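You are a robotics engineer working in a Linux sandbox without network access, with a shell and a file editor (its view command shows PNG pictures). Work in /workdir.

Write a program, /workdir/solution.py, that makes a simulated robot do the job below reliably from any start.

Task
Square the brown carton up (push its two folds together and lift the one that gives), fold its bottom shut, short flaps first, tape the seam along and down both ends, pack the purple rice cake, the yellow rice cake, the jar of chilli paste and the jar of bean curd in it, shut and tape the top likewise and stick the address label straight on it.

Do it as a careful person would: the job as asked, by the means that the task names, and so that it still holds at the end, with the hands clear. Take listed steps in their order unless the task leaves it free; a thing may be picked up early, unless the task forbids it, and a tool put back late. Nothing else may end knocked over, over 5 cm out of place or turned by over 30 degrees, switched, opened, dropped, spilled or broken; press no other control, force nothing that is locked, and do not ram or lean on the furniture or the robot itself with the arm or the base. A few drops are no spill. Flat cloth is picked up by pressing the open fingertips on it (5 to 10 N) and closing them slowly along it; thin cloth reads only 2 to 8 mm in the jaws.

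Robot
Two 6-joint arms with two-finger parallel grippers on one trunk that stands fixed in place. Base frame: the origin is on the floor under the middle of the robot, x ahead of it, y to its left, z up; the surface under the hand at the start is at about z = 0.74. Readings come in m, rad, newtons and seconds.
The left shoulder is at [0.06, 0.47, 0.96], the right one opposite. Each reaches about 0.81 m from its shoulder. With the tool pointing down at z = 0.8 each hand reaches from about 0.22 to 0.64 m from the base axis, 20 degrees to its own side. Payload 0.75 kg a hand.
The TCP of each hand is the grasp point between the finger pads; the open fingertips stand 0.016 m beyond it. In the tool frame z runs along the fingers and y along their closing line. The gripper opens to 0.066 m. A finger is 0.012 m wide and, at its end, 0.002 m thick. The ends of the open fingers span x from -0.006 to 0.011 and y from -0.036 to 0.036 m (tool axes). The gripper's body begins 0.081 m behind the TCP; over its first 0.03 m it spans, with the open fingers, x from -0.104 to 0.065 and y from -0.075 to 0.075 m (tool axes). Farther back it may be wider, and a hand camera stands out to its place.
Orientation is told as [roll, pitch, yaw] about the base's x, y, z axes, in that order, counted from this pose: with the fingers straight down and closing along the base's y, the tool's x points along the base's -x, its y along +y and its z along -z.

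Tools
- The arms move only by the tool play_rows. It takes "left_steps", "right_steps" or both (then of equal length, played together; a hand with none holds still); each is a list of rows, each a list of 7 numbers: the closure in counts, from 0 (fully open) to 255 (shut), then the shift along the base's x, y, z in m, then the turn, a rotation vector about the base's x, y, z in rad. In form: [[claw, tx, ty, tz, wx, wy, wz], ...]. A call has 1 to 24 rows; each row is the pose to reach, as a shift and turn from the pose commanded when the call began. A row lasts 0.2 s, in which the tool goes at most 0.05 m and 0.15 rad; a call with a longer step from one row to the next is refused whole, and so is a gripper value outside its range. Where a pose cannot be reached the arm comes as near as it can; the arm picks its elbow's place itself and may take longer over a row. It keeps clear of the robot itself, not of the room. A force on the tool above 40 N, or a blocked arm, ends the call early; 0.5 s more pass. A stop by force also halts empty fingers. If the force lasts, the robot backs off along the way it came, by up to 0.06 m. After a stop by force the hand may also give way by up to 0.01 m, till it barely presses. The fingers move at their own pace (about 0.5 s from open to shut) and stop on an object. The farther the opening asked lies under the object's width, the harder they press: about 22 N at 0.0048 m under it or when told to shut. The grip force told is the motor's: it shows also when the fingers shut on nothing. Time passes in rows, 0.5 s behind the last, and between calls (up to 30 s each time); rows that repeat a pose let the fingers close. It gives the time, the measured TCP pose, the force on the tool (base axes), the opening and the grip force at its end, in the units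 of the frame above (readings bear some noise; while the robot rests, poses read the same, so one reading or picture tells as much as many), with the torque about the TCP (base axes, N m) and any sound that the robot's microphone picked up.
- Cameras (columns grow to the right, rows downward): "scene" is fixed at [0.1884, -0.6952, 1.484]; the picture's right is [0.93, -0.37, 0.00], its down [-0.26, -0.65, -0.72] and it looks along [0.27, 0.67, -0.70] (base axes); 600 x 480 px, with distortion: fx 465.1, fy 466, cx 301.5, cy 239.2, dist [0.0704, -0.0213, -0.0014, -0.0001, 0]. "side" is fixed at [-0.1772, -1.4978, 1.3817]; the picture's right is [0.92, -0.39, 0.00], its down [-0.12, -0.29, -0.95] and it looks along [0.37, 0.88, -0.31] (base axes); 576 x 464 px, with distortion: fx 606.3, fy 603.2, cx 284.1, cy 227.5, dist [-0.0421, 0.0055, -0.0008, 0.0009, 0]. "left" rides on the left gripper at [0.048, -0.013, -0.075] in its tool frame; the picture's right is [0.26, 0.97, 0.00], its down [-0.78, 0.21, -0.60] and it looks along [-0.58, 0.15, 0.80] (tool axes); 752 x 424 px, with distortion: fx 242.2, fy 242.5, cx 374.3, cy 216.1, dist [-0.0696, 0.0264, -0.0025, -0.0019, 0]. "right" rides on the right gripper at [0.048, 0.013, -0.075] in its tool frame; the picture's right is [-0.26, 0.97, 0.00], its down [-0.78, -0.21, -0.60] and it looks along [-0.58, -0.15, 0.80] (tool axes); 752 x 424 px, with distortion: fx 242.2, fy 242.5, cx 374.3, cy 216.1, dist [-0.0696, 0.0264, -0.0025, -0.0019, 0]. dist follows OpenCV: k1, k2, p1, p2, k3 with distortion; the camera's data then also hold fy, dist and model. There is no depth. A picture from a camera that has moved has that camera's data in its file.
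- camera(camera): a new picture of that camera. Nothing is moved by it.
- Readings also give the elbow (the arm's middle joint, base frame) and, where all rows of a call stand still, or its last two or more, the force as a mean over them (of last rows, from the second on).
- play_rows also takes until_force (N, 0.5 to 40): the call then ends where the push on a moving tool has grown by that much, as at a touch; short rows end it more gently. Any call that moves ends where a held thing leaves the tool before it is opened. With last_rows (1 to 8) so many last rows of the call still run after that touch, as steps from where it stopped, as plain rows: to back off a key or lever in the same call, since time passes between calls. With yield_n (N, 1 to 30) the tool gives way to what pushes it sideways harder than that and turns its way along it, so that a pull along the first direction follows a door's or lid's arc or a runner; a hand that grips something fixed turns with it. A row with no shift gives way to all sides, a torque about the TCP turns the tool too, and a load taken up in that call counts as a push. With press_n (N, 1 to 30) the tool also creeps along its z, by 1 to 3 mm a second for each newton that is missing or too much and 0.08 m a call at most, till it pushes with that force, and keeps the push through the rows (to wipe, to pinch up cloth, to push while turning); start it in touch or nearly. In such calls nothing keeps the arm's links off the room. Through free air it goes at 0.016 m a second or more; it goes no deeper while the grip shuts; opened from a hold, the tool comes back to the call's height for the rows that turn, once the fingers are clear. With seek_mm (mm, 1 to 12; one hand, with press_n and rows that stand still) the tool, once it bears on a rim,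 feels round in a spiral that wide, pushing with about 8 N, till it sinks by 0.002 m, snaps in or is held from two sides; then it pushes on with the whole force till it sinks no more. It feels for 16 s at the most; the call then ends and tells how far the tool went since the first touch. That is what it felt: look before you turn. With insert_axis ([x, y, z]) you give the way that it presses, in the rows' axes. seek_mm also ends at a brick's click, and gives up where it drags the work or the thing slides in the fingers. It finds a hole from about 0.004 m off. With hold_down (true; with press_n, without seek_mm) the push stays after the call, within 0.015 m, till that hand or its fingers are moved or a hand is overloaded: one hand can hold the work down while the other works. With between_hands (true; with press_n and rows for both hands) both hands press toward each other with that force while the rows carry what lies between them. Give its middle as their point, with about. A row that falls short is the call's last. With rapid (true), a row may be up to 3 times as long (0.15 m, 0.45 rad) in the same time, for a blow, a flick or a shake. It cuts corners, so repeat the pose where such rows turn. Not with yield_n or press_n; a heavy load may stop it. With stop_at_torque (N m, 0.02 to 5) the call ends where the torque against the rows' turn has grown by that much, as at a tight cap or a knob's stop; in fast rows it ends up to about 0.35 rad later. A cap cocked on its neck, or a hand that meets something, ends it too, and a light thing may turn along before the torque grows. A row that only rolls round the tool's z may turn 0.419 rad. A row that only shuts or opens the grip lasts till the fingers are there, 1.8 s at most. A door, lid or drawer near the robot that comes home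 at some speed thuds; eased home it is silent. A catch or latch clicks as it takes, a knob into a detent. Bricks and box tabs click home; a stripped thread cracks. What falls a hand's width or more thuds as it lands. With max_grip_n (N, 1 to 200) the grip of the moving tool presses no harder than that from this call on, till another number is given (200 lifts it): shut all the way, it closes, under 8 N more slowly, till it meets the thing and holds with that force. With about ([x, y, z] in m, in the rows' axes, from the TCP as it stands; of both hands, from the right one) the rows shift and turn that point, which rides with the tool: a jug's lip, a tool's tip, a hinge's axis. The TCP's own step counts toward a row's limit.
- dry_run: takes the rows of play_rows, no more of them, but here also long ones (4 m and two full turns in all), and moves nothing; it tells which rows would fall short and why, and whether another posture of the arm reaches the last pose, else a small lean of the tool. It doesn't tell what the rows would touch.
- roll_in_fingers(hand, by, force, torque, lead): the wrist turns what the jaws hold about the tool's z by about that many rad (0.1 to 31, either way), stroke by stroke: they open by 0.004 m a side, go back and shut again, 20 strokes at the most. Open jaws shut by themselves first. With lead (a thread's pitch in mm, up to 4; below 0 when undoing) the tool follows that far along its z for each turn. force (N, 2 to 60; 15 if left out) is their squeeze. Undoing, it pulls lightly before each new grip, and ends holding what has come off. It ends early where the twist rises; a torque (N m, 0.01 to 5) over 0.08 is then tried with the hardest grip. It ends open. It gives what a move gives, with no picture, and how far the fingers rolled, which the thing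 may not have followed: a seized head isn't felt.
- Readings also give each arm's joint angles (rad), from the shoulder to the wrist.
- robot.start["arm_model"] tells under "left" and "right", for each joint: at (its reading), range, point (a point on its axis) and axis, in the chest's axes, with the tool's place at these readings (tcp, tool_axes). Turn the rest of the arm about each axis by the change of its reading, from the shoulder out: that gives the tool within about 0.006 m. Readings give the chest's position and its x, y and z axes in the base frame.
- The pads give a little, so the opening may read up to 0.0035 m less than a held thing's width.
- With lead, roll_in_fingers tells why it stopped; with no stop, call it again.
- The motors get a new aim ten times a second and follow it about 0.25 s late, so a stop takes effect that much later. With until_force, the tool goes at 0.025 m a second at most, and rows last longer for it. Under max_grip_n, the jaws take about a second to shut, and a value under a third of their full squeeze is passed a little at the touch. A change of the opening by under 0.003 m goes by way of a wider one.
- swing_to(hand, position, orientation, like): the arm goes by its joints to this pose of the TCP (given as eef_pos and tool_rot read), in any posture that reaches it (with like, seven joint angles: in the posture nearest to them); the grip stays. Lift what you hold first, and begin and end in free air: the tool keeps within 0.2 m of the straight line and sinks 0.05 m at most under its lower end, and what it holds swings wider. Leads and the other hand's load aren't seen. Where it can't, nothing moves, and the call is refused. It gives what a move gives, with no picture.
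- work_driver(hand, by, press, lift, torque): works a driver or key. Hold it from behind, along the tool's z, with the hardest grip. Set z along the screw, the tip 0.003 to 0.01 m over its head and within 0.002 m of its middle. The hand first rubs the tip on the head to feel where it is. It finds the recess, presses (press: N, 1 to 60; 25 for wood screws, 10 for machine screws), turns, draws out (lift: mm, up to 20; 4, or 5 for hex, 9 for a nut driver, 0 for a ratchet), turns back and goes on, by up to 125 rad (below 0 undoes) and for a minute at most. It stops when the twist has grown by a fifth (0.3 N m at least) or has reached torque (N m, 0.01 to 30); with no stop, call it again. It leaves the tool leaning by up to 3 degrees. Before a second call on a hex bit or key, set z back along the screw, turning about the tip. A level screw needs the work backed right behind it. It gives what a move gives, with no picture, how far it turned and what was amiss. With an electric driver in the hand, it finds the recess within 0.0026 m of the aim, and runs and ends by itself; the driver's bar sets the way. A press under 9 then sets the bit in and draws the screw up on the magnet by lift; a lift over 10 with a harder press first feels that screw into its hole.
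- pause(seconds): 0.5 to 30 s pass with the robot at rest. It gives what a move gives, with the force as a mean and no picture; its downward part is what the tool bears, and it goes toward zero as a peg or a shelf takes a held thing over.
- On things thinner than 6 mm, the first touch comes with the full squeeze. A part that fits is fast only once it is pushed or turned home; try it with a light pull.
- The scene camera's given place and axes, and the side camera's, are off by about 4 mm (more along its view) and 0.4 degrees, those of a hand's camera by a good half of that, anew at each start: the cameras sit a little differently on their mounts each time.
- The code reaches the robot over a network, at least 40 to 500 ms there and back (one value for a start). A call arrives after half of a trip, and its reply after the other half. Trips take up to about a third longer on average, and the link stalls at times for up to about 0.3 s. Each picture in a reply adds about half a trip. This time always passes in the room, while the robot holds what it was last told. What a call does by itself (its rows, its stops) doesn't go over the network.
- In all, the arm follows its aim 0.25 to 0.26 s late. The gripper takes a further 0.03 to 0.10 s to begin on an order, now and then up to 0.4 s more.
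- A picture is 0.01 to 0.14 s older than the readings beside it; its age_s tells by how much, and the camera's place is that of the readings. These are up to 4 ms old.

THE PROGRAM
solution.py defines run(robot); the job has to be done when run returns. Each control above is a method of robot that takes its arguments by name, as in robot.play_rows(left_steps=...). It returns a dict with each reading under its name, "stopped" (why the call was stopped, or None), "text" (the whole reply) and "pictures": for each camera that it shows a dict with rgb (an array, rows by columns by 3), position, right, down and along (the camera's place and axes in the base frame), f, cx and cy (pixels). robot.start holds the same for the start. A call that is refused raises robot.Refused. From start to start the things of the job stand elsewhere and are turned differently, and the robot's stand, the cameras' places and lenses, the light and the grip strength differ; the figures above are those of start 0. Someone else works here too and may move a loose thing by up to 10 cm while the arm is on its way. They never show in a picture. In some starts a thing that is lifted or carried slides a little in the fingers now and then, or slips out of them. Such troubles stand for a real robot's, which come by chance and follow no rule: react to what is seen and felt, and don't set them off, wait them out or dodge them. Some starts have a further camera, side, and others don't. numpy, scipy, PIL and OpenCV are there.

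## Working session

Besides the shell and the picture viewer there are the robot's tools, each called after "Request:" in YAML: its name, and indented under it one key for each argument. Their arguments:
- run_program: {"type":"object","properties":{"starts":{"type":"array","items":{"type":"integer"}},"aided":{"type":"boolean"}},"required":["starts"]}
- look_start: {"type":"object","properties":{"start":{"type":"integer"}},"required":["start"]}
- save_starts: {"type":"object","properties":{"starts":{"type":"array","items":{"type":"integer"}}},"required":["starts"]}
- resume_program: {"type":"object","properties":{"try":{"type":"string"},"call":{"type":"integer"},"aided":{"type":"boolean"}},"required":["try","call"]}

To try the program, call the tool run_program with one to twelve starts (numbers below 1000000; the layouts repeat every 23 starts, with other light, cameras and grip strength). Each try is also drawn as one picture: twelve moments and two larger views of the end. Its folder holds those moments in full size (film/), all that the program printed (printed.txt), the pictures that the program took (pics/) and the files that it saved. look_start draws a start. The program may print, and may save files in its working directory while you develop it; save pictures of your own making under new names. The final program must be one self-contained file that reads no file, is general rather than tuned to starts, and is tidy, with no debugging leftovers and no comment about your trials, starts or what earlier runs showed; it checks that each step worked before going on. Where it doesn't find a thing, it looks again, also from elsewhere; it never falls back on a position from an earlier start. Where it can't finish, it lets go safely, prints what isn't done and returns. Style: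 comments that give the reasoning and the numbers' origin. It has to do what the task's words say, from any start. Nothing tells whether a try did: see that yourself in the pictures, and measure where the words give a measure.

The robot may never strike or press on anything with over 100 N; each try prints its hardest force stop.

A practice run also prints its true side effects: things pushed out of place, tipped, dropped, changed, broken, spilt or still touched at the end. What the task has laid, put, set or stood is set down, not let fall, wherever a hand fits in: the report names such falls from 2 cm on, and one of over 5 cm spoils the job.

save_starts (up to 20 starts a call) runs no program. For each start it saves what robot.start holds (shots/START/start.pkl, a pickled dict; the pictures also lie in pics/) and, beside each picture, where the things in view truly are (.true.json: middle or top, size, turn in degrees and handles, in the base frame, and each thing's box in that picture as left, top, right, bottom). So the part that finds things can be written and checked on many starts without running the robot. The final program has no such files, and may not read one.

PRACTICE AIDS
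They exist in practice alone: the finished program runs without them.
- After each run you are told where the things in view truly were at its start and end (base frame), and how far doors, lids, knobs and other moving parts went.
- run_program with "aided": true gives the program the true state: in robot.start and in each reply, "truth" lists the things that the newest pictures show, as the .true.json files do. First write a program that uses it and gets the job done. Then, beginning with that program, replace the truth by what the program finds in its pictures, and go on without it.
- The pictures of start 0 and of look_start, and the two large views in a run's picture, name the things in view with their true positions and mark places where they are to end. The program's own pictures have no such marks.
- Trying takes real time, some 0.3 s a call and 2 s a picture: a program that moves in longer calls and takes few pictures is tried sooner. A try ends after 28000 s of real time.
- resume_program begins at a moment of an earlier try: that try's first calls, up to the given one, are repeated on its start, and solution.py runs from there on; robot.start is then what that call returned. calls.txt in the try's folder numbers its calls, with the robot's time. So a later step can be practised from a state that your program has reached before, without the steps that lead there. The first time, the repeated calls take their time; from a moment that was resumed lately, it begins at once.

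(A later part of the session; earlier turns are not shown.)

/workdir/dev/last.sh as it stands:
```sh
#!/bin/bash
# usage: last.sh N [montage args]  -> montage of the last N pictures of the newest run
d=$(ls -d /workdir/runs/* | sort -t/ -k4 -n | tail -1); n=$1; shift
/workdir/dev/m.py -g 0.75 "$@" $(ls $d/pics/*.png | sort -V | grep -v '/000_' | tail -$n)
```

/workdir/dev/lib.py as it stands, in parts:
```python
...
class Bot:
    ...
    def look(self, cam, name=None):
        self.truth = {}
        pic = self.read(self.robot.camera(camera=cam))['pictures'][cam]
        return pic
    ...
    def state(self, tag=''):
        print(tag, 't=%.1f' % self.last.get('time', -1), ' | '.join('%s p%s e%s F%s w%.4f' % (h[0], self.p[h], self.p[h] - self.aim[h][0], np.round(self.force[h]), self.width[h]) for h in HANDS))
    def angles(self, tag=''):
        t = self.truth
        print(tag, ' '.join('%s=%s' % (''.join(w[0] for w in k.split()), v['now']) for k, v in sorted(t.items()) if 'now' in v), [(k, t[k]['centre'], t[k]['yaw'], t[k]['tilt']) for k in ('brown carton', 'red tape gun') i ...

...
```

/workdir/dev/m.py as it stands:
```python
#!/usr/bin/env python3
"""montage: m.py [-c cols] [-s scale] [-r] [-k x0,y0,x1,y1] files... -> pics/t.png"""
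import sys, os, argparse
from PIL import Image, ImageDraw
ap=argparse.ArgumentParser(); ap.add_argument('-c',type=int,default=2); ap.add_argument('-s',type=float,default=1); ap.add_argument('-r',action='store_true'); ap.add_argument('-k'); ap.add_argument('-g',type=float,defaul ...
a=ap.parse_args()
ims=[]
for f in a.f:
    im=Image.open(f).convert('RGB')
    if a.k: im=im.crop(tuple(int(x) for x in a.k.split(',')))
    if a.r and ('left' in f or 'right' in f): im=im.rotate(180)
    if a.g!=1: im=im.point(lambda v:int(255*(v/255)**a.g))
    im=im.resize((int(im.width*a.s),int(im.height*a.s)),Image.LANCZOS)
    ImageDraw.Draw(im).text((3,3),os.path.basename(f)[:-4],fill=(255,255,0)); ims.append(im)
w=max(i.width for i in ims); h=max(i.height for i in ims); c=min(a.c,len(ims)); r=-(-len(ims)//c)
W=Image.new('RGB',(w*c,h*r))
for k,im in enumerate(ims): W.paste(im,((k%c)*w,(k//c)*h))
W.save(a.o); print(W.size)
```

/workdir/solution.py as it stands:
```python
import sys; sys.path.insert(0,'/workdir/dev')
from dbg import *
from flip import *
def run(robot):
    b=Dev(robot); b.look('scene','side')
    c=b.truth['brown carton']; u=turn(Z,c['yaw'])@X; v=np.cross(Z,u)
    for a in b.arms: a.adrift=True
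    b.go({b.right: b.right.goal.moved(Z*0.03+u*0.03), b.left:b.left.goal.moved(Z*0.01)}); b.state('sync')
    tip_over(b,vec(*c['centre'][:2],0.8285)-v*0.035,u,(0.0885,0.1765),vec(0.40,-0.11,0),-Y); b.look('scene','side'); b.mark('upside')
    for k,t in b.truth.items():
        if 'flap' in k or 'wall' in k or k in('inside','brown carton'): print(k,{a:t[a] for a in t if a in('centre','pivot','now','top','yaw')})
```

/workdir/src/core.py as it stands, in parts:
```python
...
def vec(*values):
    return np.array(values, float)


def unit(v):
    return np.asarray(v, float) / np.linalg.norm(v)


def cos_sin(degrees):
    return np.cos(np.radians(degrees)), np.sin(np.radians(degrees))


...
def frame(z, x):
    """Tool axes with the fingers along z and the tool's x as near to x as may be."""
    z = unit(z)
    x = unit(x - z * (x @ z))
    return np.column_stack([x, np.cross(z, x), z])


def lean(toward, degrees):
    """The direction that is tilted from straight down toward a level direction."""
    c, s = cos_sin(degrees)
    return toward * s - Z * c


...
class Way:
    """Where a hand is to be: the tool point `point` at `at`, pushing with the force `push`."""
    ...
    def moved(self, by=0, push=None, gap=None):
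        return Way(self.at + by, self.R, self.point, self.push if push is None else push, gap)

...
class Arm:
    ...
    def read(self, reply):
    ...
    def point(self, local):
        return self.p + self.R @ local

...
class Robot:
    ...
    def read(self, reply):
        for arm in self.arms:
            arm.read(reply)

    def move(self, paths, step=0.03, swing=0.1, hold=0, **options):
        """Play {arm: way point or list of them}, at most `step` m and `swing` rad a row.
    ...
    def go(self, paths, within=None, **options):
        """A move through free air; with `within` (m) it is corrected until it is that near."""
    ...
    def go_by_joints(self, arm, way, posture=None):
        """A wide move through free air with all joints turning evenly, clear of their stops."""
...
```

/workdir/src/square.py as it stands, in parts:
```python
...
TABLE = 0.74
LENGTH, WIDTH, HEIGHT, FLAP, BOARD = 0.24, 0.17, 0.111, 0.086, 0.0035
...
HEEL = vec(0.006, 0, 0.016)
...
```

View /workdir/pics/t.png

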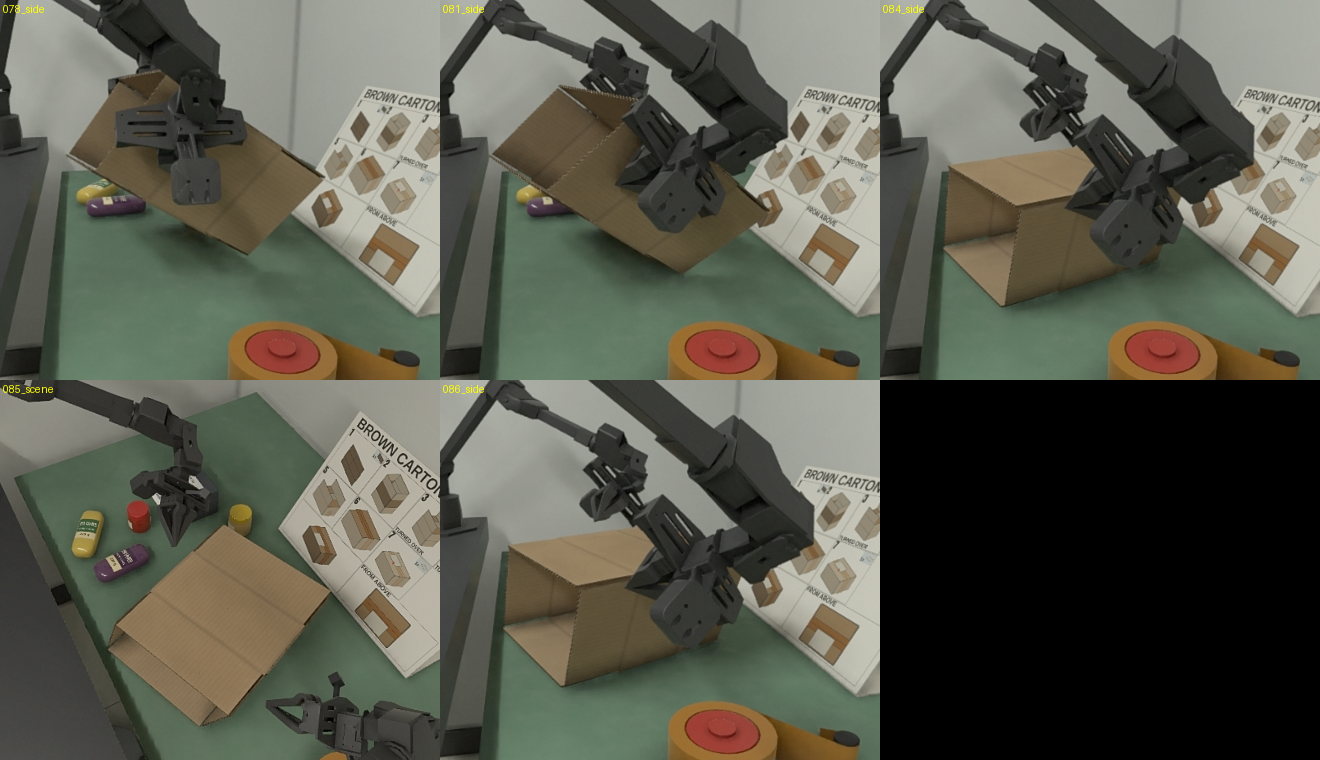

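```bash
cd /workdir; cat > src/flip.py <<'E'
from square import *

def clamp_axes(arm, u, roll, slope=42):
    c, s = cos_sin(roll)
    n = -Z * c - np.cross(Z, u) * s
    c, s = cos_sin(slope)
    return frame(u * arm.side * c + n * s, -n)

def tip_over(b, centre, u, extents, end, end_u, first=-50, force=9, gaps=(0.05, 0)):
    """centre: of the grip; extents: how far the carton reaches from the grip: down, ahead (which comes to lie down)"""
    below, ahead = extents
    def ways(at, u, roll, out, force):
        return {arm: Way(at - u * arm.side * (LENGTH / 2 + BOARD + out), clamp_axes(arm, u, roll), HEEL, u * arm.side * force, gap) for arm, gap in zip(b.arms, gaps)}
    def path(*steps): return {arm: [s[arm] for s in steps] for arm in b.arms}
    for arm, way in ways(centre + Z * 0.09, u, first, 0.06, 0).items():
        b.go_by_joints(arm, way)
    b.go(path(ways(centre, u, first, 0.025, 0), ways(centre, u, first, 0.012, 0)), within=0.002); b.state('near')
    out = 0
    for _ in range(3):
        b.move(ways(centre, u, first, out, force), step=0.005); b.state('clamped')
        out = ((b.right.point(HEEL) - b.left.point(HEEL)) @ u - LENGTH) / 2 - BOARD; print('out', out)
    b.look('side'); b.angles()
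    steps = []
    for t in np.linspace(0, 1, 10):
        c, s = cos_sin(90 * t)
        at = (centre + (end - centre) * t) * vec(1, 1, 0) + Z * (TABLE + below * c + ahead * s + 0.018 * min(1, 5 * t))
        steps.append(ways(at, unit(u + (end_u - u) * t), first + 90 * t, out, force))
    for i, j in ((0, 3), (3, 5), (5, 7), (7, 10)):
        b.move(path(*steps[i:j]), step=0.012, swing=0.07); b.state(j); b.look('side'); b.angles()
    down = end * vec(1, 1, 0) + Z * (TABLE + ahead)
    b.move(ways(down, end_u, first + 90, out, force), step=0.006); b.state('down')
    b.move(path(ways(down, end_u, first + 90, out, 0), ways(down, end_u, first + 90, 0.03, 0)), step=0.008)
    b.look('side'); b.angles()
E
sed -i 's/-v\*0.035,u,(0.0885,0.1765)/-v*0.02,u,(0.0885,0.1615)/' solution.py
```

```text
(no output)
```

Request:
resume_program:
  try: "023_start16"
  call: 49
  aided: true

```text
start 16: the program ran to its end; ended at 113 s after 27 calls; force stops 0; side effects: none; picture: runs/027_start16/film.png
truly, at the start (base frame, m): brown carton middle [0.41, -0.015, 0.742], turned -90.0 degrees; purple rice cake middle [0.335, 0.185, 0.758], turned -87.0 degrees; brown carton inside top [0.36, -0.015, 0.828], turned -90.0 degrees; yellow rice cake middle [0.302, 0.298, 0.758], turned -35.0 degrees; jar of chilli paste middle [0.42, 0.278, 0.769], turned 174.0 degrees; jar of bean curd middle [0.616, 0.156, 0.769], turned 180.0 degrees; address label middle [0.515, 0.285, 0.815], turned -90.0 degrees; brown carton left bottom flap middle [0.315, 0.02, 0.749], turned to 0.0 degrees (shut 90.0, open 0.0); brown carton front bottom flap middle [0.311, -0.015, 0.742], turned to 0.0 degrees (shut 90.0, open 0.0); brown carton left wall middle [0.41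, 0.02, 0.749], turned to 2.0 degrees (shut 90.0, open 0.0); brown carton back bottom flap middle [0.311, -0.185, 0.752], turned to 0.0 degrees (shut 90.0, open 0.0); brown carton back wall middle [0.41, -0.185, 0.752], turned to 178.0 degrees (shut 90.0, open 0.0); brown carton left top flap middle [0.505, 0.02, 0.749], turned to 0.0 degrees (shut 90.0, open 0.0); brown carton front top flap middle [0.509, -0.015, 0.742], turned to 0.0 degrees (shut 90.0, open 0.0); brown carton right bottom flap middle [0.315, -0.22, 0.745], turned to -0.0 degrees (shut 90.0, open 0.0); brown carton right wall middle [0.41, -0.22, 0.745], turned to 2.0 degrees (shut 90.0, open 0.0)
truly, at the end (base frame, m): brown carton middle [0.306, -0.086, 0.881], turned -113.0 degrees; purple rice cake middle [0.335, 0.185, 0.758], turned -87.0 degrees; brown carton inside top [0.386, -0.119, 0.931], turned -113.0 degrees; yellow rice cake middle [0.302, 0.298, 0.758], turned -35.0 degrees; jar of chilli paste middle [0.42, 0.278, 0.769], turned 174.0 degrees; jar of bean curd middle [0.616, 0.156, 0.769], turned 180.0 degrees; address label middle [0.515, 0.285, 0.815], turned -90.0 degrees; brown carton left wall middle [0.437, 0.005, 0.881], turned to 98.5 degrees (shut 90.0, open 0.0); brown carton right wall middle [0.343, -0.22, 0.881], turned to 98.5 degrees (shut 90.0, open 0.0); brown carton left bottom flap middle [0.437, 0.005, 0.976], turned to 0.2 degrees (shut 90.0, open 0.0); brown carton right bottom flap middle [0.343, -0.22, 0.976], turned to 0.0 degrees (shut 90.0, open 0.0); brown carton right top flap middle [0.343, -0.22, 0.787], turned to 0.0 degrees (shut 90.0, open 0.0); brown carton left top flap middle [0.437, 0.005, 0.787], turned to 0.0 degrees (shut 90.0, open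 0.0); brown carton back wall middle [0.474, -0.129, 0.881], turned to 81.5 degrees (shut 90.0, open 0.0); brown carton back bottom flap middle [0.474, -0.129, 0.98], turned to 0.0 degrees (shut 90.0, open 0.0); brown carton front bottom flap middle [0.306, -0.086, 0.98], turned to 0.5 degrees (shut 90.0, open 0.0)
truly, parts that move: brown carton left bottom flap turns from 90 (shut) to 0 (open) degrees: 0 at the start, 0 to 0.2 on the way, 0.2 at the end; brown carton front bottom flap turns from 90 (shut) to 0 (open) degrees: 0 at the start, 0 to 0.5 on the way, 0.5 at the end; brown carton left wall turns from 90 (shut) to 0 (open) degrees: 2 at the start, 2 to 116.3 on the way, 98.5 at the end; brown carton back bottom flap turns from 90 (shut) to 0 (open) degrees: 0 at the start, 0 to 0 on the way, 0 at the end; brown carton back wall turns from 90 (shut) to 0 (open) degrees: 178 at the start, 63.7 to 178 on the way, 81.5 at the end; brown carton left top flap turns from 90 (shut) to 0 (open) degrees: 0 at the start, 0 to 0 on the way, 0 at the end; brown carton front top flap turns from 90 (shut) to 0 (open) degrees: 0 at the start, 0 to 0 on the way, 0 at the end; brown carton right bottom flap turns from 90 (shut) to 0 (open) degrees: -0 at the start, -0 to -0 on the way, 0 at the end
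-0.145  0.829] e[ 3 -4  0] F[ -4 -14   5] w0.3
out 0.004142333082293229
clamped t=99.8 l p[0.422 0.111 0.829] e[1 1 1] F[4 8 0] w49.5 | r p[ 0.412 -0.144  0.829] e[0 1 0] F[ 2 -8  0] w0.3
out 0.003915169355775853
clamped t=100.6 l p[0.422 0.111 0.829] e[1 1 1] F[4 7 0] w49.5 | r p[ 0.412 -0.144  0.829] e[0 1 0] F[ 1 -9 -1] w0.3
out 0.004007750430615801
 bbf=0 btf=0 bw=89 fbf=0 lbf=0 ltf=0 lw=91 rbf=0 rtf=0 rw=91 [([0.44, -0.013, 0.742], -93.0, 0)]
3 t=103.0 l p[0.417 0.091 0.896] e[1 2 0] F[ 0  9 -3] w49.8 | r p[ 0.405 -0.163  0.895] e[-4  2 -2] F[-1 -7 -3] w0.3
 bbf=0 bw=90 fbf=0 lbf=0 ltf=0 lw=90 rbf=0 rtf=0 rw=90 [([0.401, -0.03, 0.804], -91.0, 20)]
5 t=105.0 l p[0.41  0.068 0.932] e[-1 -1  2] F[-2 10  0] w49.8 | r p[ 0.403 -0.182  0.93 ] e[-4  4  1] F[-2 -8 -2] w0.3
 bbf=0 bw=88 fbf=0 lbf=0 ltf=0 lw=92 rbf=0 rtf=0 rw=92 [([0.355, -0.048, 0.844], -93.0, 41)]
7 t=106.9 l p[0.405 0.046 0.945] e[-2 -3  3] F[-1  6  0] w50.1 | r p[ 0.398 -0.199  0.943] e[-5  8  1] F[-3 -5  1] w0.3
 bbf=0 btf=0 bw=78 lbf=0 ltf=0 lw=102 rbf=0 rtf=0 rw=102 [([0.304, -0.068, 0.877], -104.0, 61)]
10 t=109.6 l p[0.391 0.006 0.925] e[ -9 -11   5] F[-3  3  0] w49.9 | r p[ 0.392 -0.223  0.923] e[-8 15  4] F[-3 -1  0] w0.3
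 bbf=0 bw=64 fbf=0 lbf=0 ltf=0 lw=116 rbf=0 rtf=0 rw=116 [([0.299, -0.113, 0.875], -115.0, 73)]
down t=111.1 l p[0.389 0.006 0.908] e[-11 -12   7] F[1 1 2] w49.9 | r p[ 0.392 -0.222  0.904] e[-8 16  3] F[1 0 1] w0.3
 bbf=0 bw=82 fbf=0 lbf=0 ltf=0 lw=98 rbf=0 rtf=0 rw=98 [([0.306, -0.086, 0.881], -113.0, 90)]
MARK upside t=112.9
brown carton {'centre': [0.306, -0.086, 0.881], 'yaw': -113.0}
inside {'top': [0.386, -0.119, 0.931], 'yaw': -113.0}
left wall {'centre': [0.437, 0.005, 0.881], 'pivot': [0.519, -0.018, 0.881], 'now': 98.5}
right wall {'centre': [0.343, -0.22, 0.881], 'pivot': [0.261, -0.197, 0.881], 'now': 98.5}
left bottom flap {'centre': [0.437, 0.005, 0.976], 'pivot': [0.437, 0.005, 0.933], 'now': 0.2}
right bottom flap {'centre': [0.343, -0.22, 0.976], 'pivot': [0.343, -0.22, 0.933], 'now': 0.0}
right top flap {'centre': [0.343, -0.22, 0.787], 'pivot': [0.343, -0.22, 0.83], 'now': 0.0}
left top flap {'centre': [0.437, 0.005, 0.787], 'pivot': [0.437, 0.005, 0.83], 'now': 0.0}
back wall {'centre': [0.474, -0.129, 0.881], 'pivot': [0.426, -0.239, 0.881], 'now': 81.5}
back bottom flap {'centre': [0.474, -0.129, 0.98], 'pivot': [0.474, -0.129, 0.937], 'now': 0.0}
front bottom flap {'centre': [0.306, -0.086, 0.98], 'pivot': [0.306, -0.086, 0.937], 'now': 0.5}
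```

```bash
cd /workdir; dev/last.sh 8 -c 4 -k 120,40,500,400
```

```text
(1520, 720)
```

View /workdir/pics/t.png

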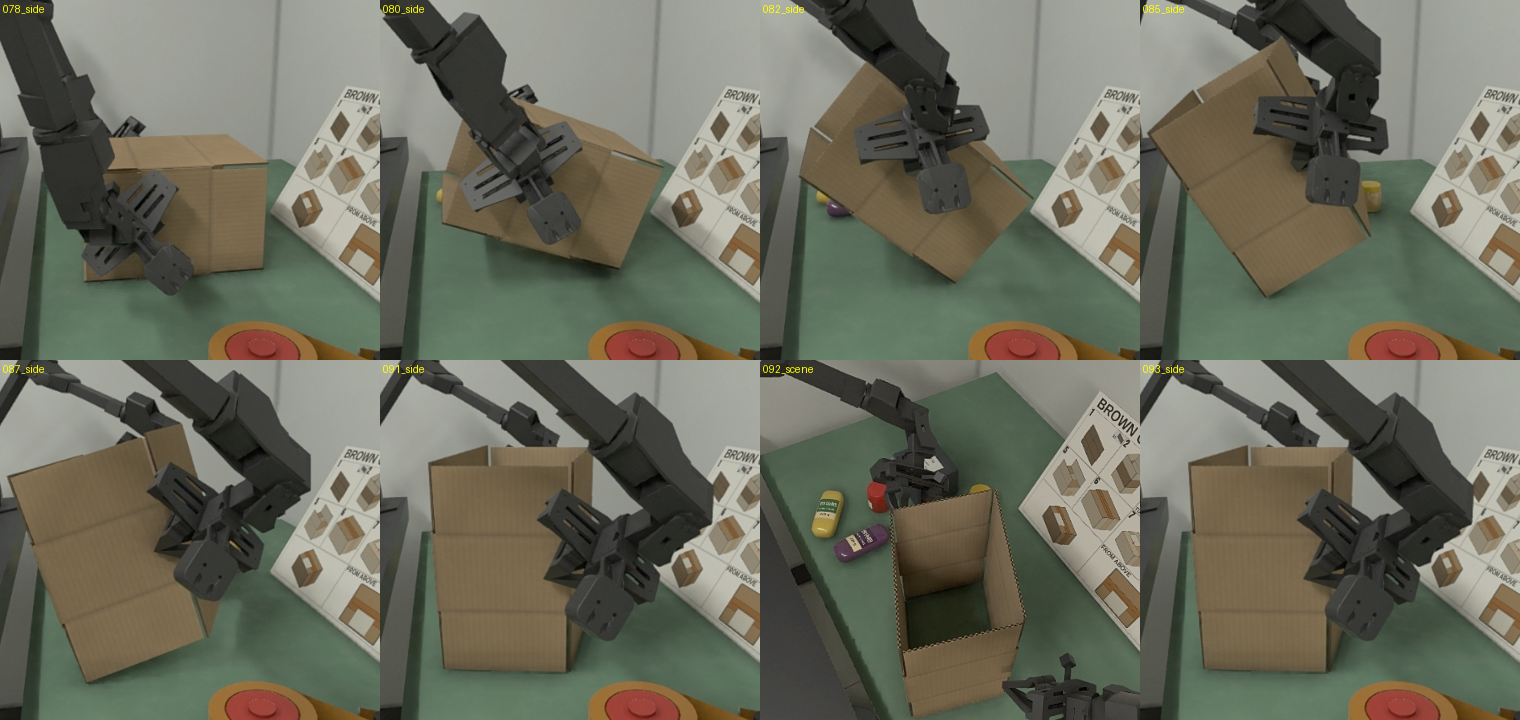

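```bash
cd /workdir; cat > src/flip.py <<'E'
from square import *

def clamp_axes(arm, u, roll, slope=42):
    c, s = cos_sin(roll)
    n = -Z * c - np.cross(Z, u) * s
    c, s = cos_sin(slope)
    return frame(u * arm.side * c + n * s, -n)

def tip_over(b, centre, u, extents, end, end_u, first=-50, force=6.5, gaps=(0.05, 0)):
    """centre: of the grip; extents: how far the carton reaches from the grip: down, ahead (which comes to lie down)"""
    below, ahead = extents
    def ways(at, u, roll, out, force):
        return {arm: Way(at - u * arm.side * (LENGTH / 2 + BOARD + out), clamp_axes(arm, u, roll), HEEL, u * arm.side * force, gap) for arm, gap in zip(b.arms, gaps)}
    def path(*steps): return {arm: [s[arm] for s in steps] for arm in b.arms}
    for arm, way in ways(centre + Z * 0.09, u, first, 0.06, 0).items():
        b.go_by_joints(arm, way)
    b.go(path(ways(centre, u, first, 0.025, 0), ways(centre, u, first, 0.012, 0)), within=0.002); b.state('near')
    out = 0.003
    for _ in range(2):
        b.move(ways(centre, u, first, out, force), step=0.005); b.state('clamped')
        out = ((b.right.point(HEEL) - b.left.point(HEEL)) @ u - LENGTH) / 2 - BOARD; print('out', out)
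    steps = []
    for t in np.linspace(0, 1, 13):
        c, s = cos_sin(90 * t)
        at = (centre + (end - centre) * t) * vec(1, 1, 0) + Z * (TABLE + below * c + ahead * s + 0.015 * min(1, 4 * t + 0.3))
        steps.append(ways(at, unit(u + (end_u - u) * t), first + 90 * t, out, force))
    down = end * vec(1, 1, 0) + Z * (TABLE + ahead)
    b.move(path(*steps, ways(down, end_u, first + 90, out, force), ways(down, end_u, first + 90, out, 3), ways(down, end_u, first + 90, out, 0), ways(down, end_u, first + 90, 0.03, 0)), step=0.04, swing=0.145)
    b.state('done'); b.look('side'); b.angles()
E
cat > dev/tail.py <<'E'
E

```

```text
(no output)
```

Request:
resume_program:
  try: "023_start16"
  call: 49
  aided: true

```text
start 16: the program ran to its end; ended at 106 s after 18 calls; force stops 0; side effects: none; picture: runs/028_start16/film.png
truly, at the start (base frame, m): brown carton middle [0.41, -0.015, 0.742], turned -90.0 degrees; purple rice cake middle [0.335, 0.185, 0.758], turned -87.0 degrees; brown carton inside top [0.36, -0.015, 0.828], turned -90.0 degrees; yellow rice cake middle [0.302, 0.298, 0.758], turned -35.0 degrees; jar of chilli paste middle [0.42, 0.278, 0.769], turned 174.0 degrees; jar of bean curd middle [0.616, 0.156, 0.769], turned 180.0 degrees; address label middle [0.515, 0.285, 0.815], turned -90.0 degrees; brown carton left bottom flap middle [0.315, 0.02, 0.749], turned to 0.0 degrees (shut 90.0, open 0.0); brown carton front bottom flap middle [0.311, -0.015, 0.742], turned to 0.0 degrees (shut 90.0, open 0.0); brown carton left wall middle [0.41, 0.02, 0.749], turned to 2.0 degrees (shut 90.0, open 0.0); brown carton back bottom flap middle [0.311, -0.185, 0.752], turned to 0.0 degrees (shut 90.0, open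 0.0); brown carton back wall middle [0.41, -0.185, 0.752], turned to 178.0 degrees (shut 90.0, open 0.0); brown carton left top flap middle [0.505, 0.02, 0.749], turned to 0.0 degrees (shut 90.0, open 0.0); brown carton front top flap middle [0.509, -0.015, 0.742], turned to 0.0 degrees (shut 90.0, open 0.0); brown carton right bottom flap middle [0.315, -0.22, 0.745], turned to -0.0 degrees (shut 90.0, open 0.0); brown carton right wall middle [0.41, -0.22, 0.745], turned to 2.0 degrees (shut 90.0, open 0.0)
truly, at the end (base frame, m): brown carton middle [0.327, -0.105, 0.881], turned -75.0 degrees; purple rice cake middle [0.335, 0.185, 0.758], turned -87.0 degrees; brown carton inside top [0.411, -0.083, 0.931], turned -75.0 degrees; yellow rice cake middle [0.302, 0.298, 0.758], turned -35.0 degrees; jar of chilli paste middle [0.42, 0.278, 0.769], turned 174.0 degrees; jar of bean curd middle [0.616, 0.156, 0.769], turned 180.0 degrees; address label middle [0.515, 0.285, 0.815], turned -90.0 degrees; brown carton left wall middle [0.383, 0.009, 0.881], turned to 71.9 degrees (shut 90.0, open 0.0); brown carton right wall middle [0.445, -0.227, 0.881], turned to 71.9 degrees (shut 90.0, open 0.0); brown carton left bottom flap middle [0.383, 0.009, 0.976], turned to 0.0 degrees (shut 90.0, open 0.0); brown carton right bottom flap middle [0.445, -0.226, 0.976], turned to 1.1 degrees (shut 90.0, open 0.0); brown carton right top flap middle [0.445, -0.227, 0.787], turned to 0.0 degrees (shut 90.0, open 0.0); brown carton left top flap middle [0.383, 0.009, 0.787], turned to 0.0 degrees (shut 90.0, open 0.0); red tape gun middle [0.424, -0.427, 0.769], turned 10.0 degrees; brown carton front bottom flap middle [0.328, -0.105, 0.98], turned to 0.5 degrees (shut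 90.0, open 0.0); brown carton back wall middle [0.501, -0.113, 0.881], turned to 108.1 degrees (shut 90.0, open 0.0)
truly, parts that move: brown carton left bottom flap turns from 90 (shut) to 0 (open) degrees: 0 at the start, 0 to 0 on the way, 0 at the end; brown carton front bottom flap turns from 90 (shut) to 0 (open) degrees: 0 at the start, 0 to 0.5 on the way, 0.5 at the end; brown carton left wall turns from 90 (shut) to 0 (open) degrees: 2 at the start, 2 to 91 on the way, 71.9 at the end; brown carton back bottom flap turns from 90 (shut) to 0 (open) degrees: 0 at the start, 0 to 0 on the way, 0 at the end; brown carton back wall turns from 90 (shut) to 0 (open) degrees: 178 at the start, 89 to 178 on the way, 108.1 at the end; brown carton left top flap turns from 90 (shut) to 0 (open) degrees: 0 at the start, 0 to 0 on the way, 0 at the end; brown carton front top flap turns from 90 (shut) to 0 (open) degrees: 0 at the start, 0 to 0 on the way, 0 at the end; brown carton right bottom flap turns from 90 (shut) to 0 (open) degrees: -0 at the start, -0 to 1.1 on the way, 1.1 at the end
sync t=83.0 l p[0.424 0.216 1.027] e[ 2 -2  8] F[ 3 -1  0] w29.8 | r p[ 0.414 -0.278  0.983] e[2 0 7] F[2 2 0] w30.3
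near t=99.8 l p[0.421 0.118 0.828] e[0 0 0] F[-1  2  0] w50.3 | r p[ 0.413 -0.152  0.831] e[2 0 3] F[-2 -1  1] w0.3
clamped t=100.8 l p[0.42  0.11  0.829] e[0 1 1] F[-2 11  2] w49.9 | r p[ 0.416 -0.145  0.833] e[ 4 -2  4] F[ -2 -10   3] w0.3
out 0.004118893327510729
clamped t=101.5 l p[0.421 0.11  0.829] e[0 0 1] F[-1  8  2] w49.9 | r p[ 0.416 -0.145  0.833] e[4 0 4] F[ 0 -7  3] w0.3
out 0.004127339597858718
done t=106.0 l p[0.401 0.045 0.898] e[ 1  2 -3] F[ 4 -2 -2] w50.1 | r p[ 0.401 -0.27   0.9  ] e[ 1 -6 -2] F[ 3  0 -1] w0.3
 bw=108 fbf=0 lbf=0 ltf=0 lw=72 rbf=1 rtf=0 rw=72 [([0.327, -0.105, 0.881], -75.0, 90), ([0.424, -0.427, 0.769], 10.0, 0)]
MARK upside t=106.0
brown carton {'centre': [0.327, -0.105, 0.881], 'yaw': -75.0}
inside {'top': [0.411, -0.083, 0.931], 'yaw': -75.0}
left wall {'centre': [0.383, 0.009, 0.881], 'pivot': [0.468, 0.002, 0.881], 'now': 71.9}
right wall {'centre': [0.445, -0.227, 0.881], 'pivot': [0.36, -0.221, 0.881], 'now': 71.9}
left bottom flap {'centre': [0.383, 0.009, 0.976], 'pivot': [0.383, 0.009, 0.933], 'now': 0.0}
right bottom flap {'centre': [0.445, -0.226, 0.976], 'pivot': [0.445, -0.227, 0.933], 'now': 1.1}
right top flap {'centre': [0.445, -0.227, 0.787], 'pivot': [0.445, -0.227, 0.83], 'now': 0.0}
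left top flap {'centre': [0.383, 0.009, 0.787], 'pivot': [0.383, 0.009, 0.83], 'now': 0.0}
front bottom flap {'centre': [0.328, -0.105, 0.98], 'pivot': [0.327, -0.105, 0.937], 'now': 0.5}
back wall {'centre': [0.501, -0.113, 0.881], 'pivot': [0.53, -0.229, 0.881], 'now': 108.1}
```

```bash
cd /workdir; cat >> src/flip.py <<'E'

def stand_up(b, centre, u, end, end_u):
    """centre: on the table under the middle of the lying tube"""
    ahead, below = 0.1415 + 0.116, 0.150
    def ways(at, u, pitch=62, gap=None):
        v = np.cross(Z, u)
        R = frame(lean(v, 90 - pitch), -v)
        return {arm: Way(at - u * arm.side * (LENGTH + BOARD) / 2, R, gap=gap) for arm in b.arms}
    def path(*steps): return {arm: [s[arm] for s in steps] for arm in b.arms}
    v = np.cross(Z, u)
    grip = centre - v * 0.116 + Z * below
    back = -lean(v, 28)
    for arm, way in ways(grip + back * 0.07 + Z * 0.02, u, gap=0.035).items():
        b.go_by_joints(arm, way)
    b.go(ways(grip + back * 0.05, u), within=0.002); b.state('near')
    b.go(ways(grip, u)); b.look('side'); b.angles('in')
    b.move(ways(grip, u, gap=0), hold=4, max_grip_n=10); b.state('pinched'); b.look('side'); b.angles()
    v = np.cross(Z, end_u)
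    foot = end - v * (WIDTH / 2 + BOARD)
    def over(angle, lift):
        c, s = cos_sin(angle)
        return ways(foot + v * (below * s - ahead * c) + Z * (below * c + ahead * s + lift), end_u)
    b.move(over(63, 0.008), step=0.025); b.state('hanging'); b.look('side'); b.angles()
    b.move(path(over(63, -0.002), over(70, -0.003), over(77, -0.003), over(84, -0.003), over(90, -0.002)), step=0.02); b.state('over'); b.look('side'); b.angles()
    b.move({arm: arm.goal.moved(gap=0.03) for arm in b.arms}, hold=2, max_grip_n=200)
    b.go({arm: arm.goal.moved(back * 0.06) for arm in b.arms})
    b.look('side'); b.angles()
E
sed -i 's/tip_over(b,.*-Y); b.look/stand_up(b,vec(*c["centre"][:2],0.74),u,vec(0.37,-0.08,0.74),-Y); b.look/' solution.py; cat solution.py
```

```text
import sys; sys.path.insert(0,'/workdir/dev')
from dbg import *
from flip import *
def run(robot):
    b=Dev(robot); b.look('scene','side')
    c=b.truth['brown carton']; u=turn(Z,c['yaw'])@X; v=np.cross(Z,u)
    for a in b.arms: a.adrift=True
    b.go({b.right: b.right.goal.moved(Z*0.03+u*0.03), b.left:b.left.goal.moved(Z*0.01)}); b.state('sync')
    stand_up(b,vec(*c["centre"][:2],0.74),u,vec(0.37,-0.08,0.74),-Y); b.look('scene','side'); b.mark('upside')
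    for k,t in b.truth.items():
        if 'flap' in k or 'wall' in k or k in('inside','brown carton'): print(k,{a:t[a] for a in t if a in('centre','pivot','now','top','yaw')})
```

Request:
resume_program:
  try: "023_start16"
  call: 49
  aided: true

```text
start 16: the program ran to its end; ended at 109 s after 24 calls; force stops 0; side effects: none; picture: runs/029_start16/film.png
truly, at the start (base frame, m): brown carton middle [0.41, -0.015, 0.742], turned -90.0 degrees; purple rice cake middle [0.335, 0.185, 0.758], turned -87.0 degrees; brown carton inside top [0.36, -0.015, 0.828], turned -90.0 degrees; yellow rice cake middle [0.302, 0.298, 0.758], turned -35.0 degrees; jar of chilli paste middle [0.42, 0.278, 0.769], turned 174.0 degrees; jar of bean curd middle [0.616, 0.156, 0.769], turned 180.0 degrees; address label middle [0.515, 0.285, 0.815], turned -90.0 degrees; brown carton left bottom flap middle [0.315, 0.02, 0.749], turned to 0.0 degrees (shut 90.0, open 0.0); brown carton front bottom flap middle [0.311, -0.015, 0.742], turned to 0.0 degrees (shut 90.0, open 0.0); brown carton left wall middle [0.41, 0.02, 0.749], turned to 2.0 degrees (shut 90.0, open 0.0); brown carton back bottom flap middle [0.311, -0.185, 0.752], turned to 0.0 degrees (shut 90.0, open 0.0); brown carton back wall middle [0.41, -0.185, 0.752], turned to 178.0 degrees (shut 90.0, open 0.0); brown carton left top flap middle [0.505, 0.02, 0.749], turned to 0.0 degrees (shut 90.0, open 0.0); brown carton front top flap middle [0.509, -0.015, 0.742], turned to 0.0 degrees (shut 90.0, open 0.0); brown carton right bottom flap middle [0.315, -0.22, 0.745], turned to -0.0 degrees (shut 90.0, open 0.0); brown carton right wall middle [0.41, -0.22, 0.745], turned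 to 2.0 degrees (shut 90.0, open 0.0)
truly, at the end (base frame, m): brown carton middle [0.516, -0.06, 0.742], turned -91.0 degrees; purple rice cake middle [0.335, 0.185, 0.758], turned -87.0 degrees; yellow rice cake middle [0.302, 0.298, 0.758], turned -35.0 degrees; jar of chilli paste middle [0.42, 0.278, 0.769], turned 174.0 degrees; jar of bean curd middle [0.616, 0.156, 0.769], turned 180.0 degrees; address label middle [0.515, 0.285, 0.815], turned -90.0 degrees; brown carton back bottom flap middle [0.418, -0.074, 0.906], turned to 11.1 degrees (shut 90.0, open 0.0); brown carton back wall middle [0.516, -0.075, 0.915], turned to 95.3 degrees (shut 90.0, open 0.0); brown carton left bottom flap middle [0.423, 0.057, 0.829], turned to -1.3 degrees (shut 90.0, open 0.0); brown carton right bottom flap middle [0.419, -0.189, 0.828], turned to -1.3 degrees (shut 90.0, open 0.0); brown carton left wall middle [0.518, 0.054, 0.829], turned to 84.7 degrees (shut 90.0, open 0.0); brown carton right wall middle [0.514, -0.189, 0.828], turned to 84.7 degrees (shut 90.0, open 0.0); brown carton back top flap middle [0.615, -0.077, 0.915], turned to 0.3 degrees (shut 90.0, open 0.0); brown carton left top flap middle [0.613, 0.053, 0.829], turned to 0.1 degrees (shut 90.0, open 0.0); brown carton right top flap middle [0.609, -0.191, 0.828], turned to -0.0 degrees (shut 90.0, open 0.0); brown carton front bottom flap middle [0.417, -0.058, 0.742], turned to 0.8 degrees (shut 90.0, open 0.0)
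truly, parts that move: brown carton left bottom flap turns from 90 (shut) to 0 (open) degrees: 0 at the start, -2.9 to 0 on the way, -1.3 at the end; brown carton front bottom flap turns from 90 (shut) to 0 (open) degrees: 0 at the start, 0 to 3.9 on the way, 0.8 at the end; brown carton left wall turns from 90 (shut) to 0 (open) degrees: 2 at the start, 2 to 90.2 on the way, 84.7 at the end; brown carton back bottom flap turns from 90 (shut) to 0 (open) degrees: 0 at the start, 0 to 26.5 on the way, 11.1 at the end; brown carton back wall turns from 90 (shut) to 0 (open) degrees: 178 at the start, 89.8 to 178 on the way, 95.3 at the end; brown carton left top flap turns from 90 (shut) to 0 (open) degrees: 0 at the start, 0 to 0.1 on the way, 0.1 at the end; brown carton front top flap turns from 90 (shut) to 0 (open) degrees: 0 at the start, 0 to 0 on the way, 0 at the end; brown carton right bottom flap turns from 90 (shut) to 0 (open) degrees: -0 at the start, -1.3 to -0 on the way, -1.3 at the end
sync t=83.0 l p[0.424 0.216 1.027] e[ 2 -2  7] F[ 2 -1  0] w29.8 | r p[ 0.415 -0.278  0.984] e[3 0 9] F[3 1 1] w30.3
near t=95.5 l p[0.302 0.111 0.934] e[1 2 0] F[ 0  0 -1] w35.2 | r p[ 0.293 -0.136  0.933] e[ 0 -1 -1] F[0 3 1] w35.3
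in bbf=26 btf=0 bw=94 fbf=4 lbf=0 ltf=0 lw=86 rbf=0 rtf=0 rw=86 [([0.459, -0.018, 0.745], -94.0, 4)]
pinched t=101.2 l p[0.324 0.109 0.889] e[ 0  1 -1] F[-2 -1  2] w3.0 | r p[ 0.315 -0.135  0.892] e[-1  1  2] F[-2  0  6] w2.8
 bbf=21 btf=0 bw=91 fbf=4 lbf=-2 ltf=0 lw=89 rbf=-1 rtf=0 rw=89 [([0.463, -0.009, 0.745], -92.0, 4)]
hanging t=103.4 l p[0.298 0.042 1.045] e[ 0  1 -1] F[ 0  2 -2] w3.0 | r p[ 0.294 -0.201  1.046] e[-4  0  0] F[ 0  2 -3] w3.1
 bbf=20 bw=91 fbf=1 lbf=-3 ltf=0 lw=89 rbf=-1 rtf=0 rw=89 [([0.439, -0.072, 0.898], -90.0, 3)]
over t=105.9 l p[0.431 0.044 0.996] e[0 2 0] F[-3  3 -3] w3.0 | r p[ 0.43  -0.201  0.995] e[-1  1 -1] F[-2 -2 -1] w3.1
 bbf=20 bw=90 fbf=1 lbf=-3 ltf=0 lw=90 rbf=-1 rtf=0 rw=90 [([0.569, -0.072, 0.844], -89.0, 2)]
 bbf=11 btf=0 bw=95 fbf=1 lbf=-1 ltf=0 lw=85 rbf=-1 rtf=-0 rw=85 [([0.516, -0.06, 0.742], -91.0, 0)]
MARK upside t=108.4
brown carton {'centre': [0.516, -0.06, 0.742], 'yaw': -91.0}
back bottom flap {'centre': [0.418, -0.074, 0.906], 'pivot': [0.46, -0.074, 0.915], 'now': 11.1}
back wall {'centre': [0.516, -0.075, 0.915], 'pivot': [0.514, -0.195, 0.913], 'now': 95.3}
left bottom flap {'centre': [0.423, 0.057, 0.829], 'pivot': [0.466, 0.055, 0.829], 'now': -1.3}
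right bottom flap {'centre': [0.419, -0.189, 0.828], 'pivot': [0.463, -0.189, 0.828], 'now': -1.3}
left wall {'centre': [0.518, 0.054, 0.829], 'pivot': [0.518, 0.045, 0.913], 'now': 84.7}
right wall {'centre': [0.514, -0.189, 0.828], 'pivot': [0.514, -0.18, 0.743], 'now': 84.7}
back top flap {'centre': [0.615, -0.077, 0.915], 'pivot': [0.572, -0.076, 0.915], 'now': 0.3}
left top flap {'centre': [0.613, 0.053, 0.829], 'pivot': [0.569, 0.054, 0.829], 'now': 0.1}
right top flap {'centre': [0.609, -0.191, 0.828], 'pivot': [0.566, -0.19, 0.828], 'now': -0.0}
front bottom flap {'centre': [0.417, -0.058, 0.742], 'pivot': [0.46, -0.059, 0.742], 'now': 0.8}
```

```bash
cd /workdir; dev/last.sh 7 -c 4 -k 120,20,500,400
```

```text
(1520, 760)
```

View /workdir/pics/t.png

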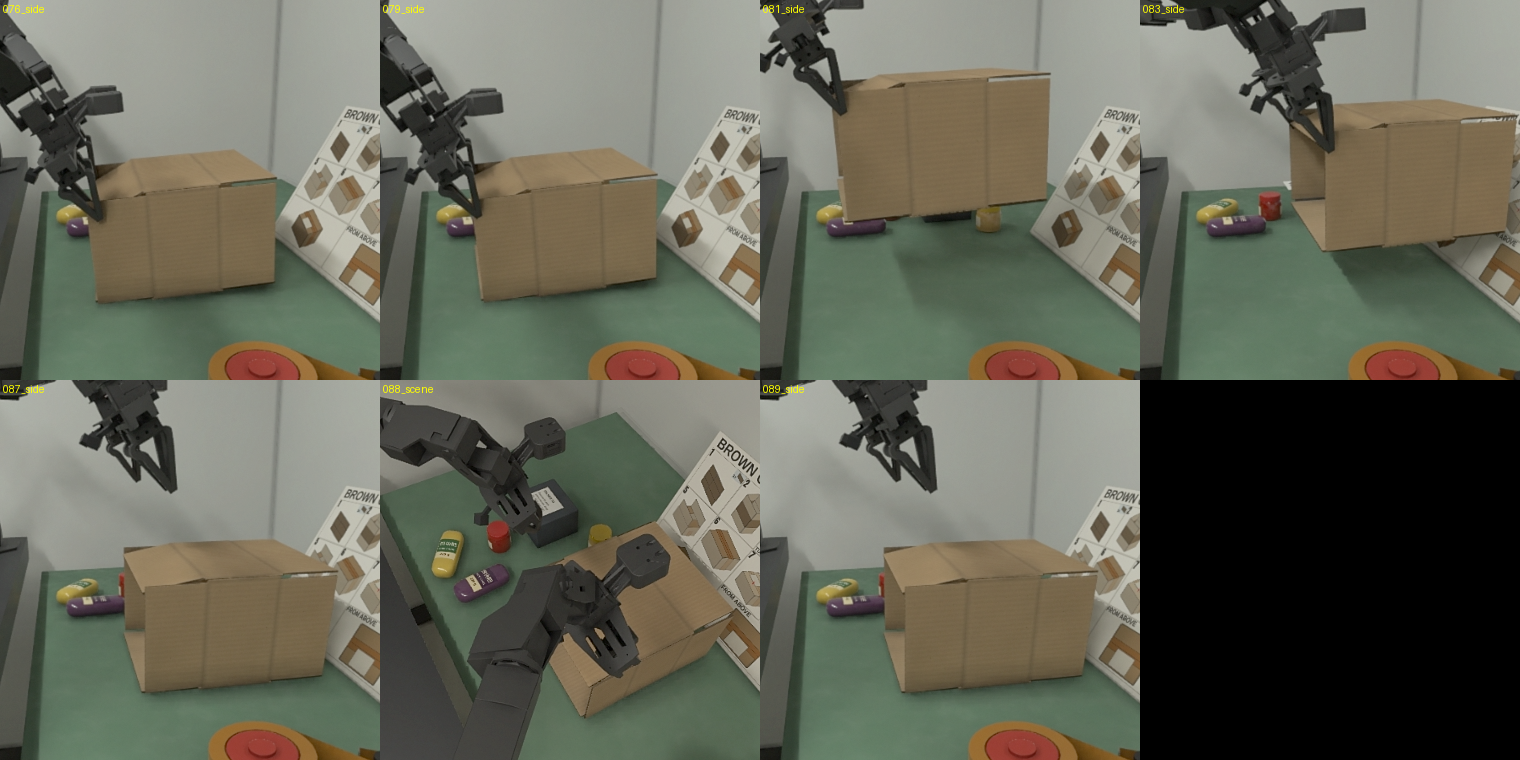

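```bash
cd /workdir; python3 - <<'E'
s=open('src/flip.py').read()
s=s[:s.index('\ndef stand_up')]
s=s.replace("force=6.5, gaps=(0.05, 0)","force=8, gaps=(0.01, 0.01)")
s=s[:s.index("    b.move(path(*steps, ways(down")]+'''    for i, j in ((0, 4), (4, 7), (7, 10), (10, 13)):
        b.move(path(*steps[i:j]), step=0.03, swing=0.145); b.state(j); b.look('side'); b.angles()
    b.move(path(ways(down, end_u, first + 90, out, force), ways(down, end_u, first + 90, out, 3), ways(down, end_u, first + 90, out, 0), ways(down, end_u, first + 90, 0.03, 0)), step=0.02, swing=0.145)
    b.state('done'); b.look('side'); b.angles()
'''
open('src/flip.py','w').write(s)
s=open('solution.py').read()
s=s.replace('stand_up(b,vec(*c["centre"][:2],0.74),u,vec(0.37,-0.08,0.74),-Y)',"tip_over(b,vec(*c['centre'][:2],0.8285)-v*0.033,u,(0.0885,0.1745),vec(0.37,-0.08,0),-Y)")
s=s[:s.index('    for k,t in b.truth')]
open('solution.py','w').write(s)
E
```

```text
(no output)
```

Request:
resume_program:
  try: "023_start16"
  call: 49
  aided: true

```text
start 16: the program ran to its end; ended at 109 s after 25 calls; force stops 0; side effects: none; picture: runs/030_start16/film.png
truly, at the start (base frame, m): brown carton middle [0.41, -0.015, 0.742], turned -90.0 degrees; purple rice cake middle [0.335, 0.185, 0.758], turned -87.0 degrees; brown carton inside top [0.36, -0.015, 0.828], turned -90.0 degrees; yellow rice cake middle [0.302, 0.298, 0.758], turned -35.0 degrees; jar of chilli paste middle [0.42, 0.278, 0.769], turned 174.0 degrees; jar of bean curd middle [0.616, 0.156, 0.769], turned 180.0 degrees; address label middle [0.515, 0.285, 0.815], turned -90.0 degrees; brown carton left bottom flap middle [0.315, 0.02, 0.749], turned to 0.0 degrees (shut 90.0, open 0.0);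 brown carton front bottom flap middle [0.311, -0.015, 0.742], turned to 0.0 degrees (shut 90.0, open 0.0); brown carton left wall middle [0.41, 0.02, 0.749], turned to 2.0 degrees (shut 90.0, open 0.0); brown carton back bottom flap middle [0.311, -0.185, 0.752], turned to 0.0 degrees (shut 90.0, open 0.0); brown carton back wall middle [0.41, -0.185, 0.752], turned to 178.0 degrees (shut 90.0, open 0.0); brown carton left top flap middle [0.505, 0.02, 0.749], turned to 0.0 degrees (shut 90.0, open 0.0); brown carton front top flap middle [0.509, -0.015, 0.742], turned to 0.0 degrees (shut 90.0, open 0.0); brown carton right bottom flap middle [0.315, -0.22, 0.745], turned to -0.0 degrees (shut 90.0, open 0.0); brown carton right wall middle [0.41, -0.22, 0.745], turned to 2.0 degrees (shut 90.0, open 0.0)
truly, at the end (base frame, m): brown carton middle [0.322, -0.099, 0.881], turned -60.0 degrees; purple rice cake middle [0.335, 0.185, 0.758], turned -87.0 degrees; brown carton inside top [0.397, -0.055, 0.931], turned -60.0 degrees; yellow rice cake middle [0.302, 0.298, 0.758], turned -35.0 degrees; jar of chilli paste middle [0.42, 0.278, 0.769], turned 174.0 degrees; jar of bean curd middle [0.616, 0.156, 0.769], turned 180.0 degrees; address label middle [0.515, 0.285, 0.815], turned -90.0 degrees; brown carton left wall middle [0.346, 0.026, 0.881], turned to 72.2 degrees (shut 90.0, open 0.0); brown carton left bottom flap middle [0.346, 0.026, 0.976], turned to 0.0 degrees (shut 90.0, open 0.0); brown carton right wall middle [0.468, -0.185, 0.881], turned to 72.2 degrees (shut 90.0, open 0.0); brown carton right bottom flap middle [0.468, -0.185, 0.976], turned to 0.0 degrees (shut 90.0, open 0.0); brown carton left top flap middle [0.346, 0.026, 0.787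], turned to 0.0 degrees (shut 90.0, open 0.0); brown carton front bottom flap middle [0.323, -0.098, 0.98], turned to 0.5 degrees (shut 90.0, open 0.0); brown carton right top flap middle [0.468, -0.185, 0.787], turned to -0.0 degrees (shut 90.0, open 0.0); brown carton back wall middle [0.492, -0.06, 0.881], turned to 107.8 degrees (shut 90.0, open 0.0); brown carton back bottom flap middle [0.491, -0.06, 0.98], turned to 0.0 degrees (shut 90.0, open 0.0)
truly, parts that move: brown carton left bottom flap turns from 90 (shut) to 0 (open) degrees: 0 at the start, 0 to 0 on the way, 0 at the end; brown carton front bottom flap turns from 90 (shut) to 0 (open) degrees: 0 at the start, 0 to 0.5 on the way, 0.5 at the end; brown carton left wall turns from 90 (shut) to 0 (open) degrees: 2 at the start, 2 to 89.6 on the way, 72.2 at the end; brown carton back bottom flap turns from 90 (shut) to 0 (open) degrees: 0 at the start, 0 to 0 on the way, 0 at the end; brown carton back wall turns from 90 (shut) to 0 (open) degrees: 178 at the start, 90.4 to 178 on the way, 107.8 at the end; brown carton left top flap turns from 90 (shut) to 0 (open) degrees: 0 at the start, 0 to 0 on the way, 0 at the end; brown carton front top flap turns from 90 (shut) to 0 (open) degrees: 0 at the start, 0 to 0 on the way, 0 at the end; brown carton right bottom flap turns from 90 (shut) to 0 (open) degrees: -0 at the start, -0 to -0 on the way, 0 at the end
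sync t=83.0 l p[0.423 0.217 1.026] e[ 2 -1  6] F[ 1 -1  0] w29.8 | r p[ 0.415 -0.278  0.984] e[3 0 8] F[2 2 1] w30.3
near t=98.8 l p[0.407 0.119 0.828] e[0 0 0] F[-2  2  1] w10.3 | r p[ 0.397 -0.152  0.829] e[-1  0  1] F[ 2  1 -3] w10.3
clamped t=100.0 l p[0.408 0.11  0.829] e[1 1 0] F[-2 13  5] w10.2 | r p[ 0.402 -0.145  0.832] e[ 3 -1  3] F[ -5 -13   5] w10.2
out 0.003999791642895687
clamped t=100.7 l p[0.408 0.11  0.829] e[1 0 0] F[-1  9  4] w9.9 | r p[ 0.402 -0.145  0.832] e[4 0 3] F[-1 -8  2] w10.1
out 0.003989502444003954
4 t=102.4 l p[0.397 0.096 0.903] e[-1  1 -1] F[ 0  7 -3] w10.0 | r p[ 0.391 -0.159  0.903] e[ 0  1 -1] F[ 0 -7 -3] w9.7
 bbf=0 bw=91 fbf=0 lbf=0 ltf=0 lw=89 rbf=0 rtf=0 rw=89 [([0.388, -0.022, 0.805], -91.0, 24)]
7 t=104.3 l p[0.383 0.076 0.942] e[-5 -3  1] F[-2  8 -1] w10.0 | r p[ 0.382 -0.174  0.94 ] e[-2  1 -1] F[-3 -7 -2] w9.8
 bbf=0 bw=91 fbf=0 lbf=0 ltf=0 lw=89 rbf=0 rtf=0 rw=89 [([0.342, -0.037, 0.848], -90.0, 43)]
10 t=105.7 l p[0.373 0.059 0.953] e[-6 -4  3] F[-2  4  0] w10.0 | r p[ 0.374 -0.188  0.95 ] e[-3  4  0] F[-3 -3  0] w9.8
 bbf=0 bw=104 fbf=0 lbf=0 ltf=0 lw=76 rbf=0 rtf=0 rw=76 [([0.314, -0.04, 0.885], -84.0, 66)]
13 t=107.0 l p[0.356 0.035 0.935] e[-14 -13   6] F[-4  1  0] w10.0 | r p[ 0.365 -0.196  0.932] e[-5 11  3] F[-3 -2 -1] w9.8
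 bbf=0 bw=108 fbf=0 lbf=0 ltf=0 lw=72 rbf=0 rtf=-0 rw=72 [([0.322, -0.099, 0.881], -60.0, 90)]
done t=108.7 l p[0.368 0.074 0.912] e[-2  1 -3] F[ 3 -2  0] w10.0 | r p[ 0.369 -0.237  0.913] e[-1 -3 -2] F[ 4  1 -2] w9.8
 bbf=0 bw=108 fbf=0 lbf=0 ltf=0 lw=72 rbf=0 rtf=-0 rw=72 [([0.322, -0.099, 0.881], -60.0, 90)]
MARK upside t=108.7
```

```bash
cd /workdir; dev/last.sh 7 -c 4 -k 120,20,500,400
```

```text
(1520, 760)
```

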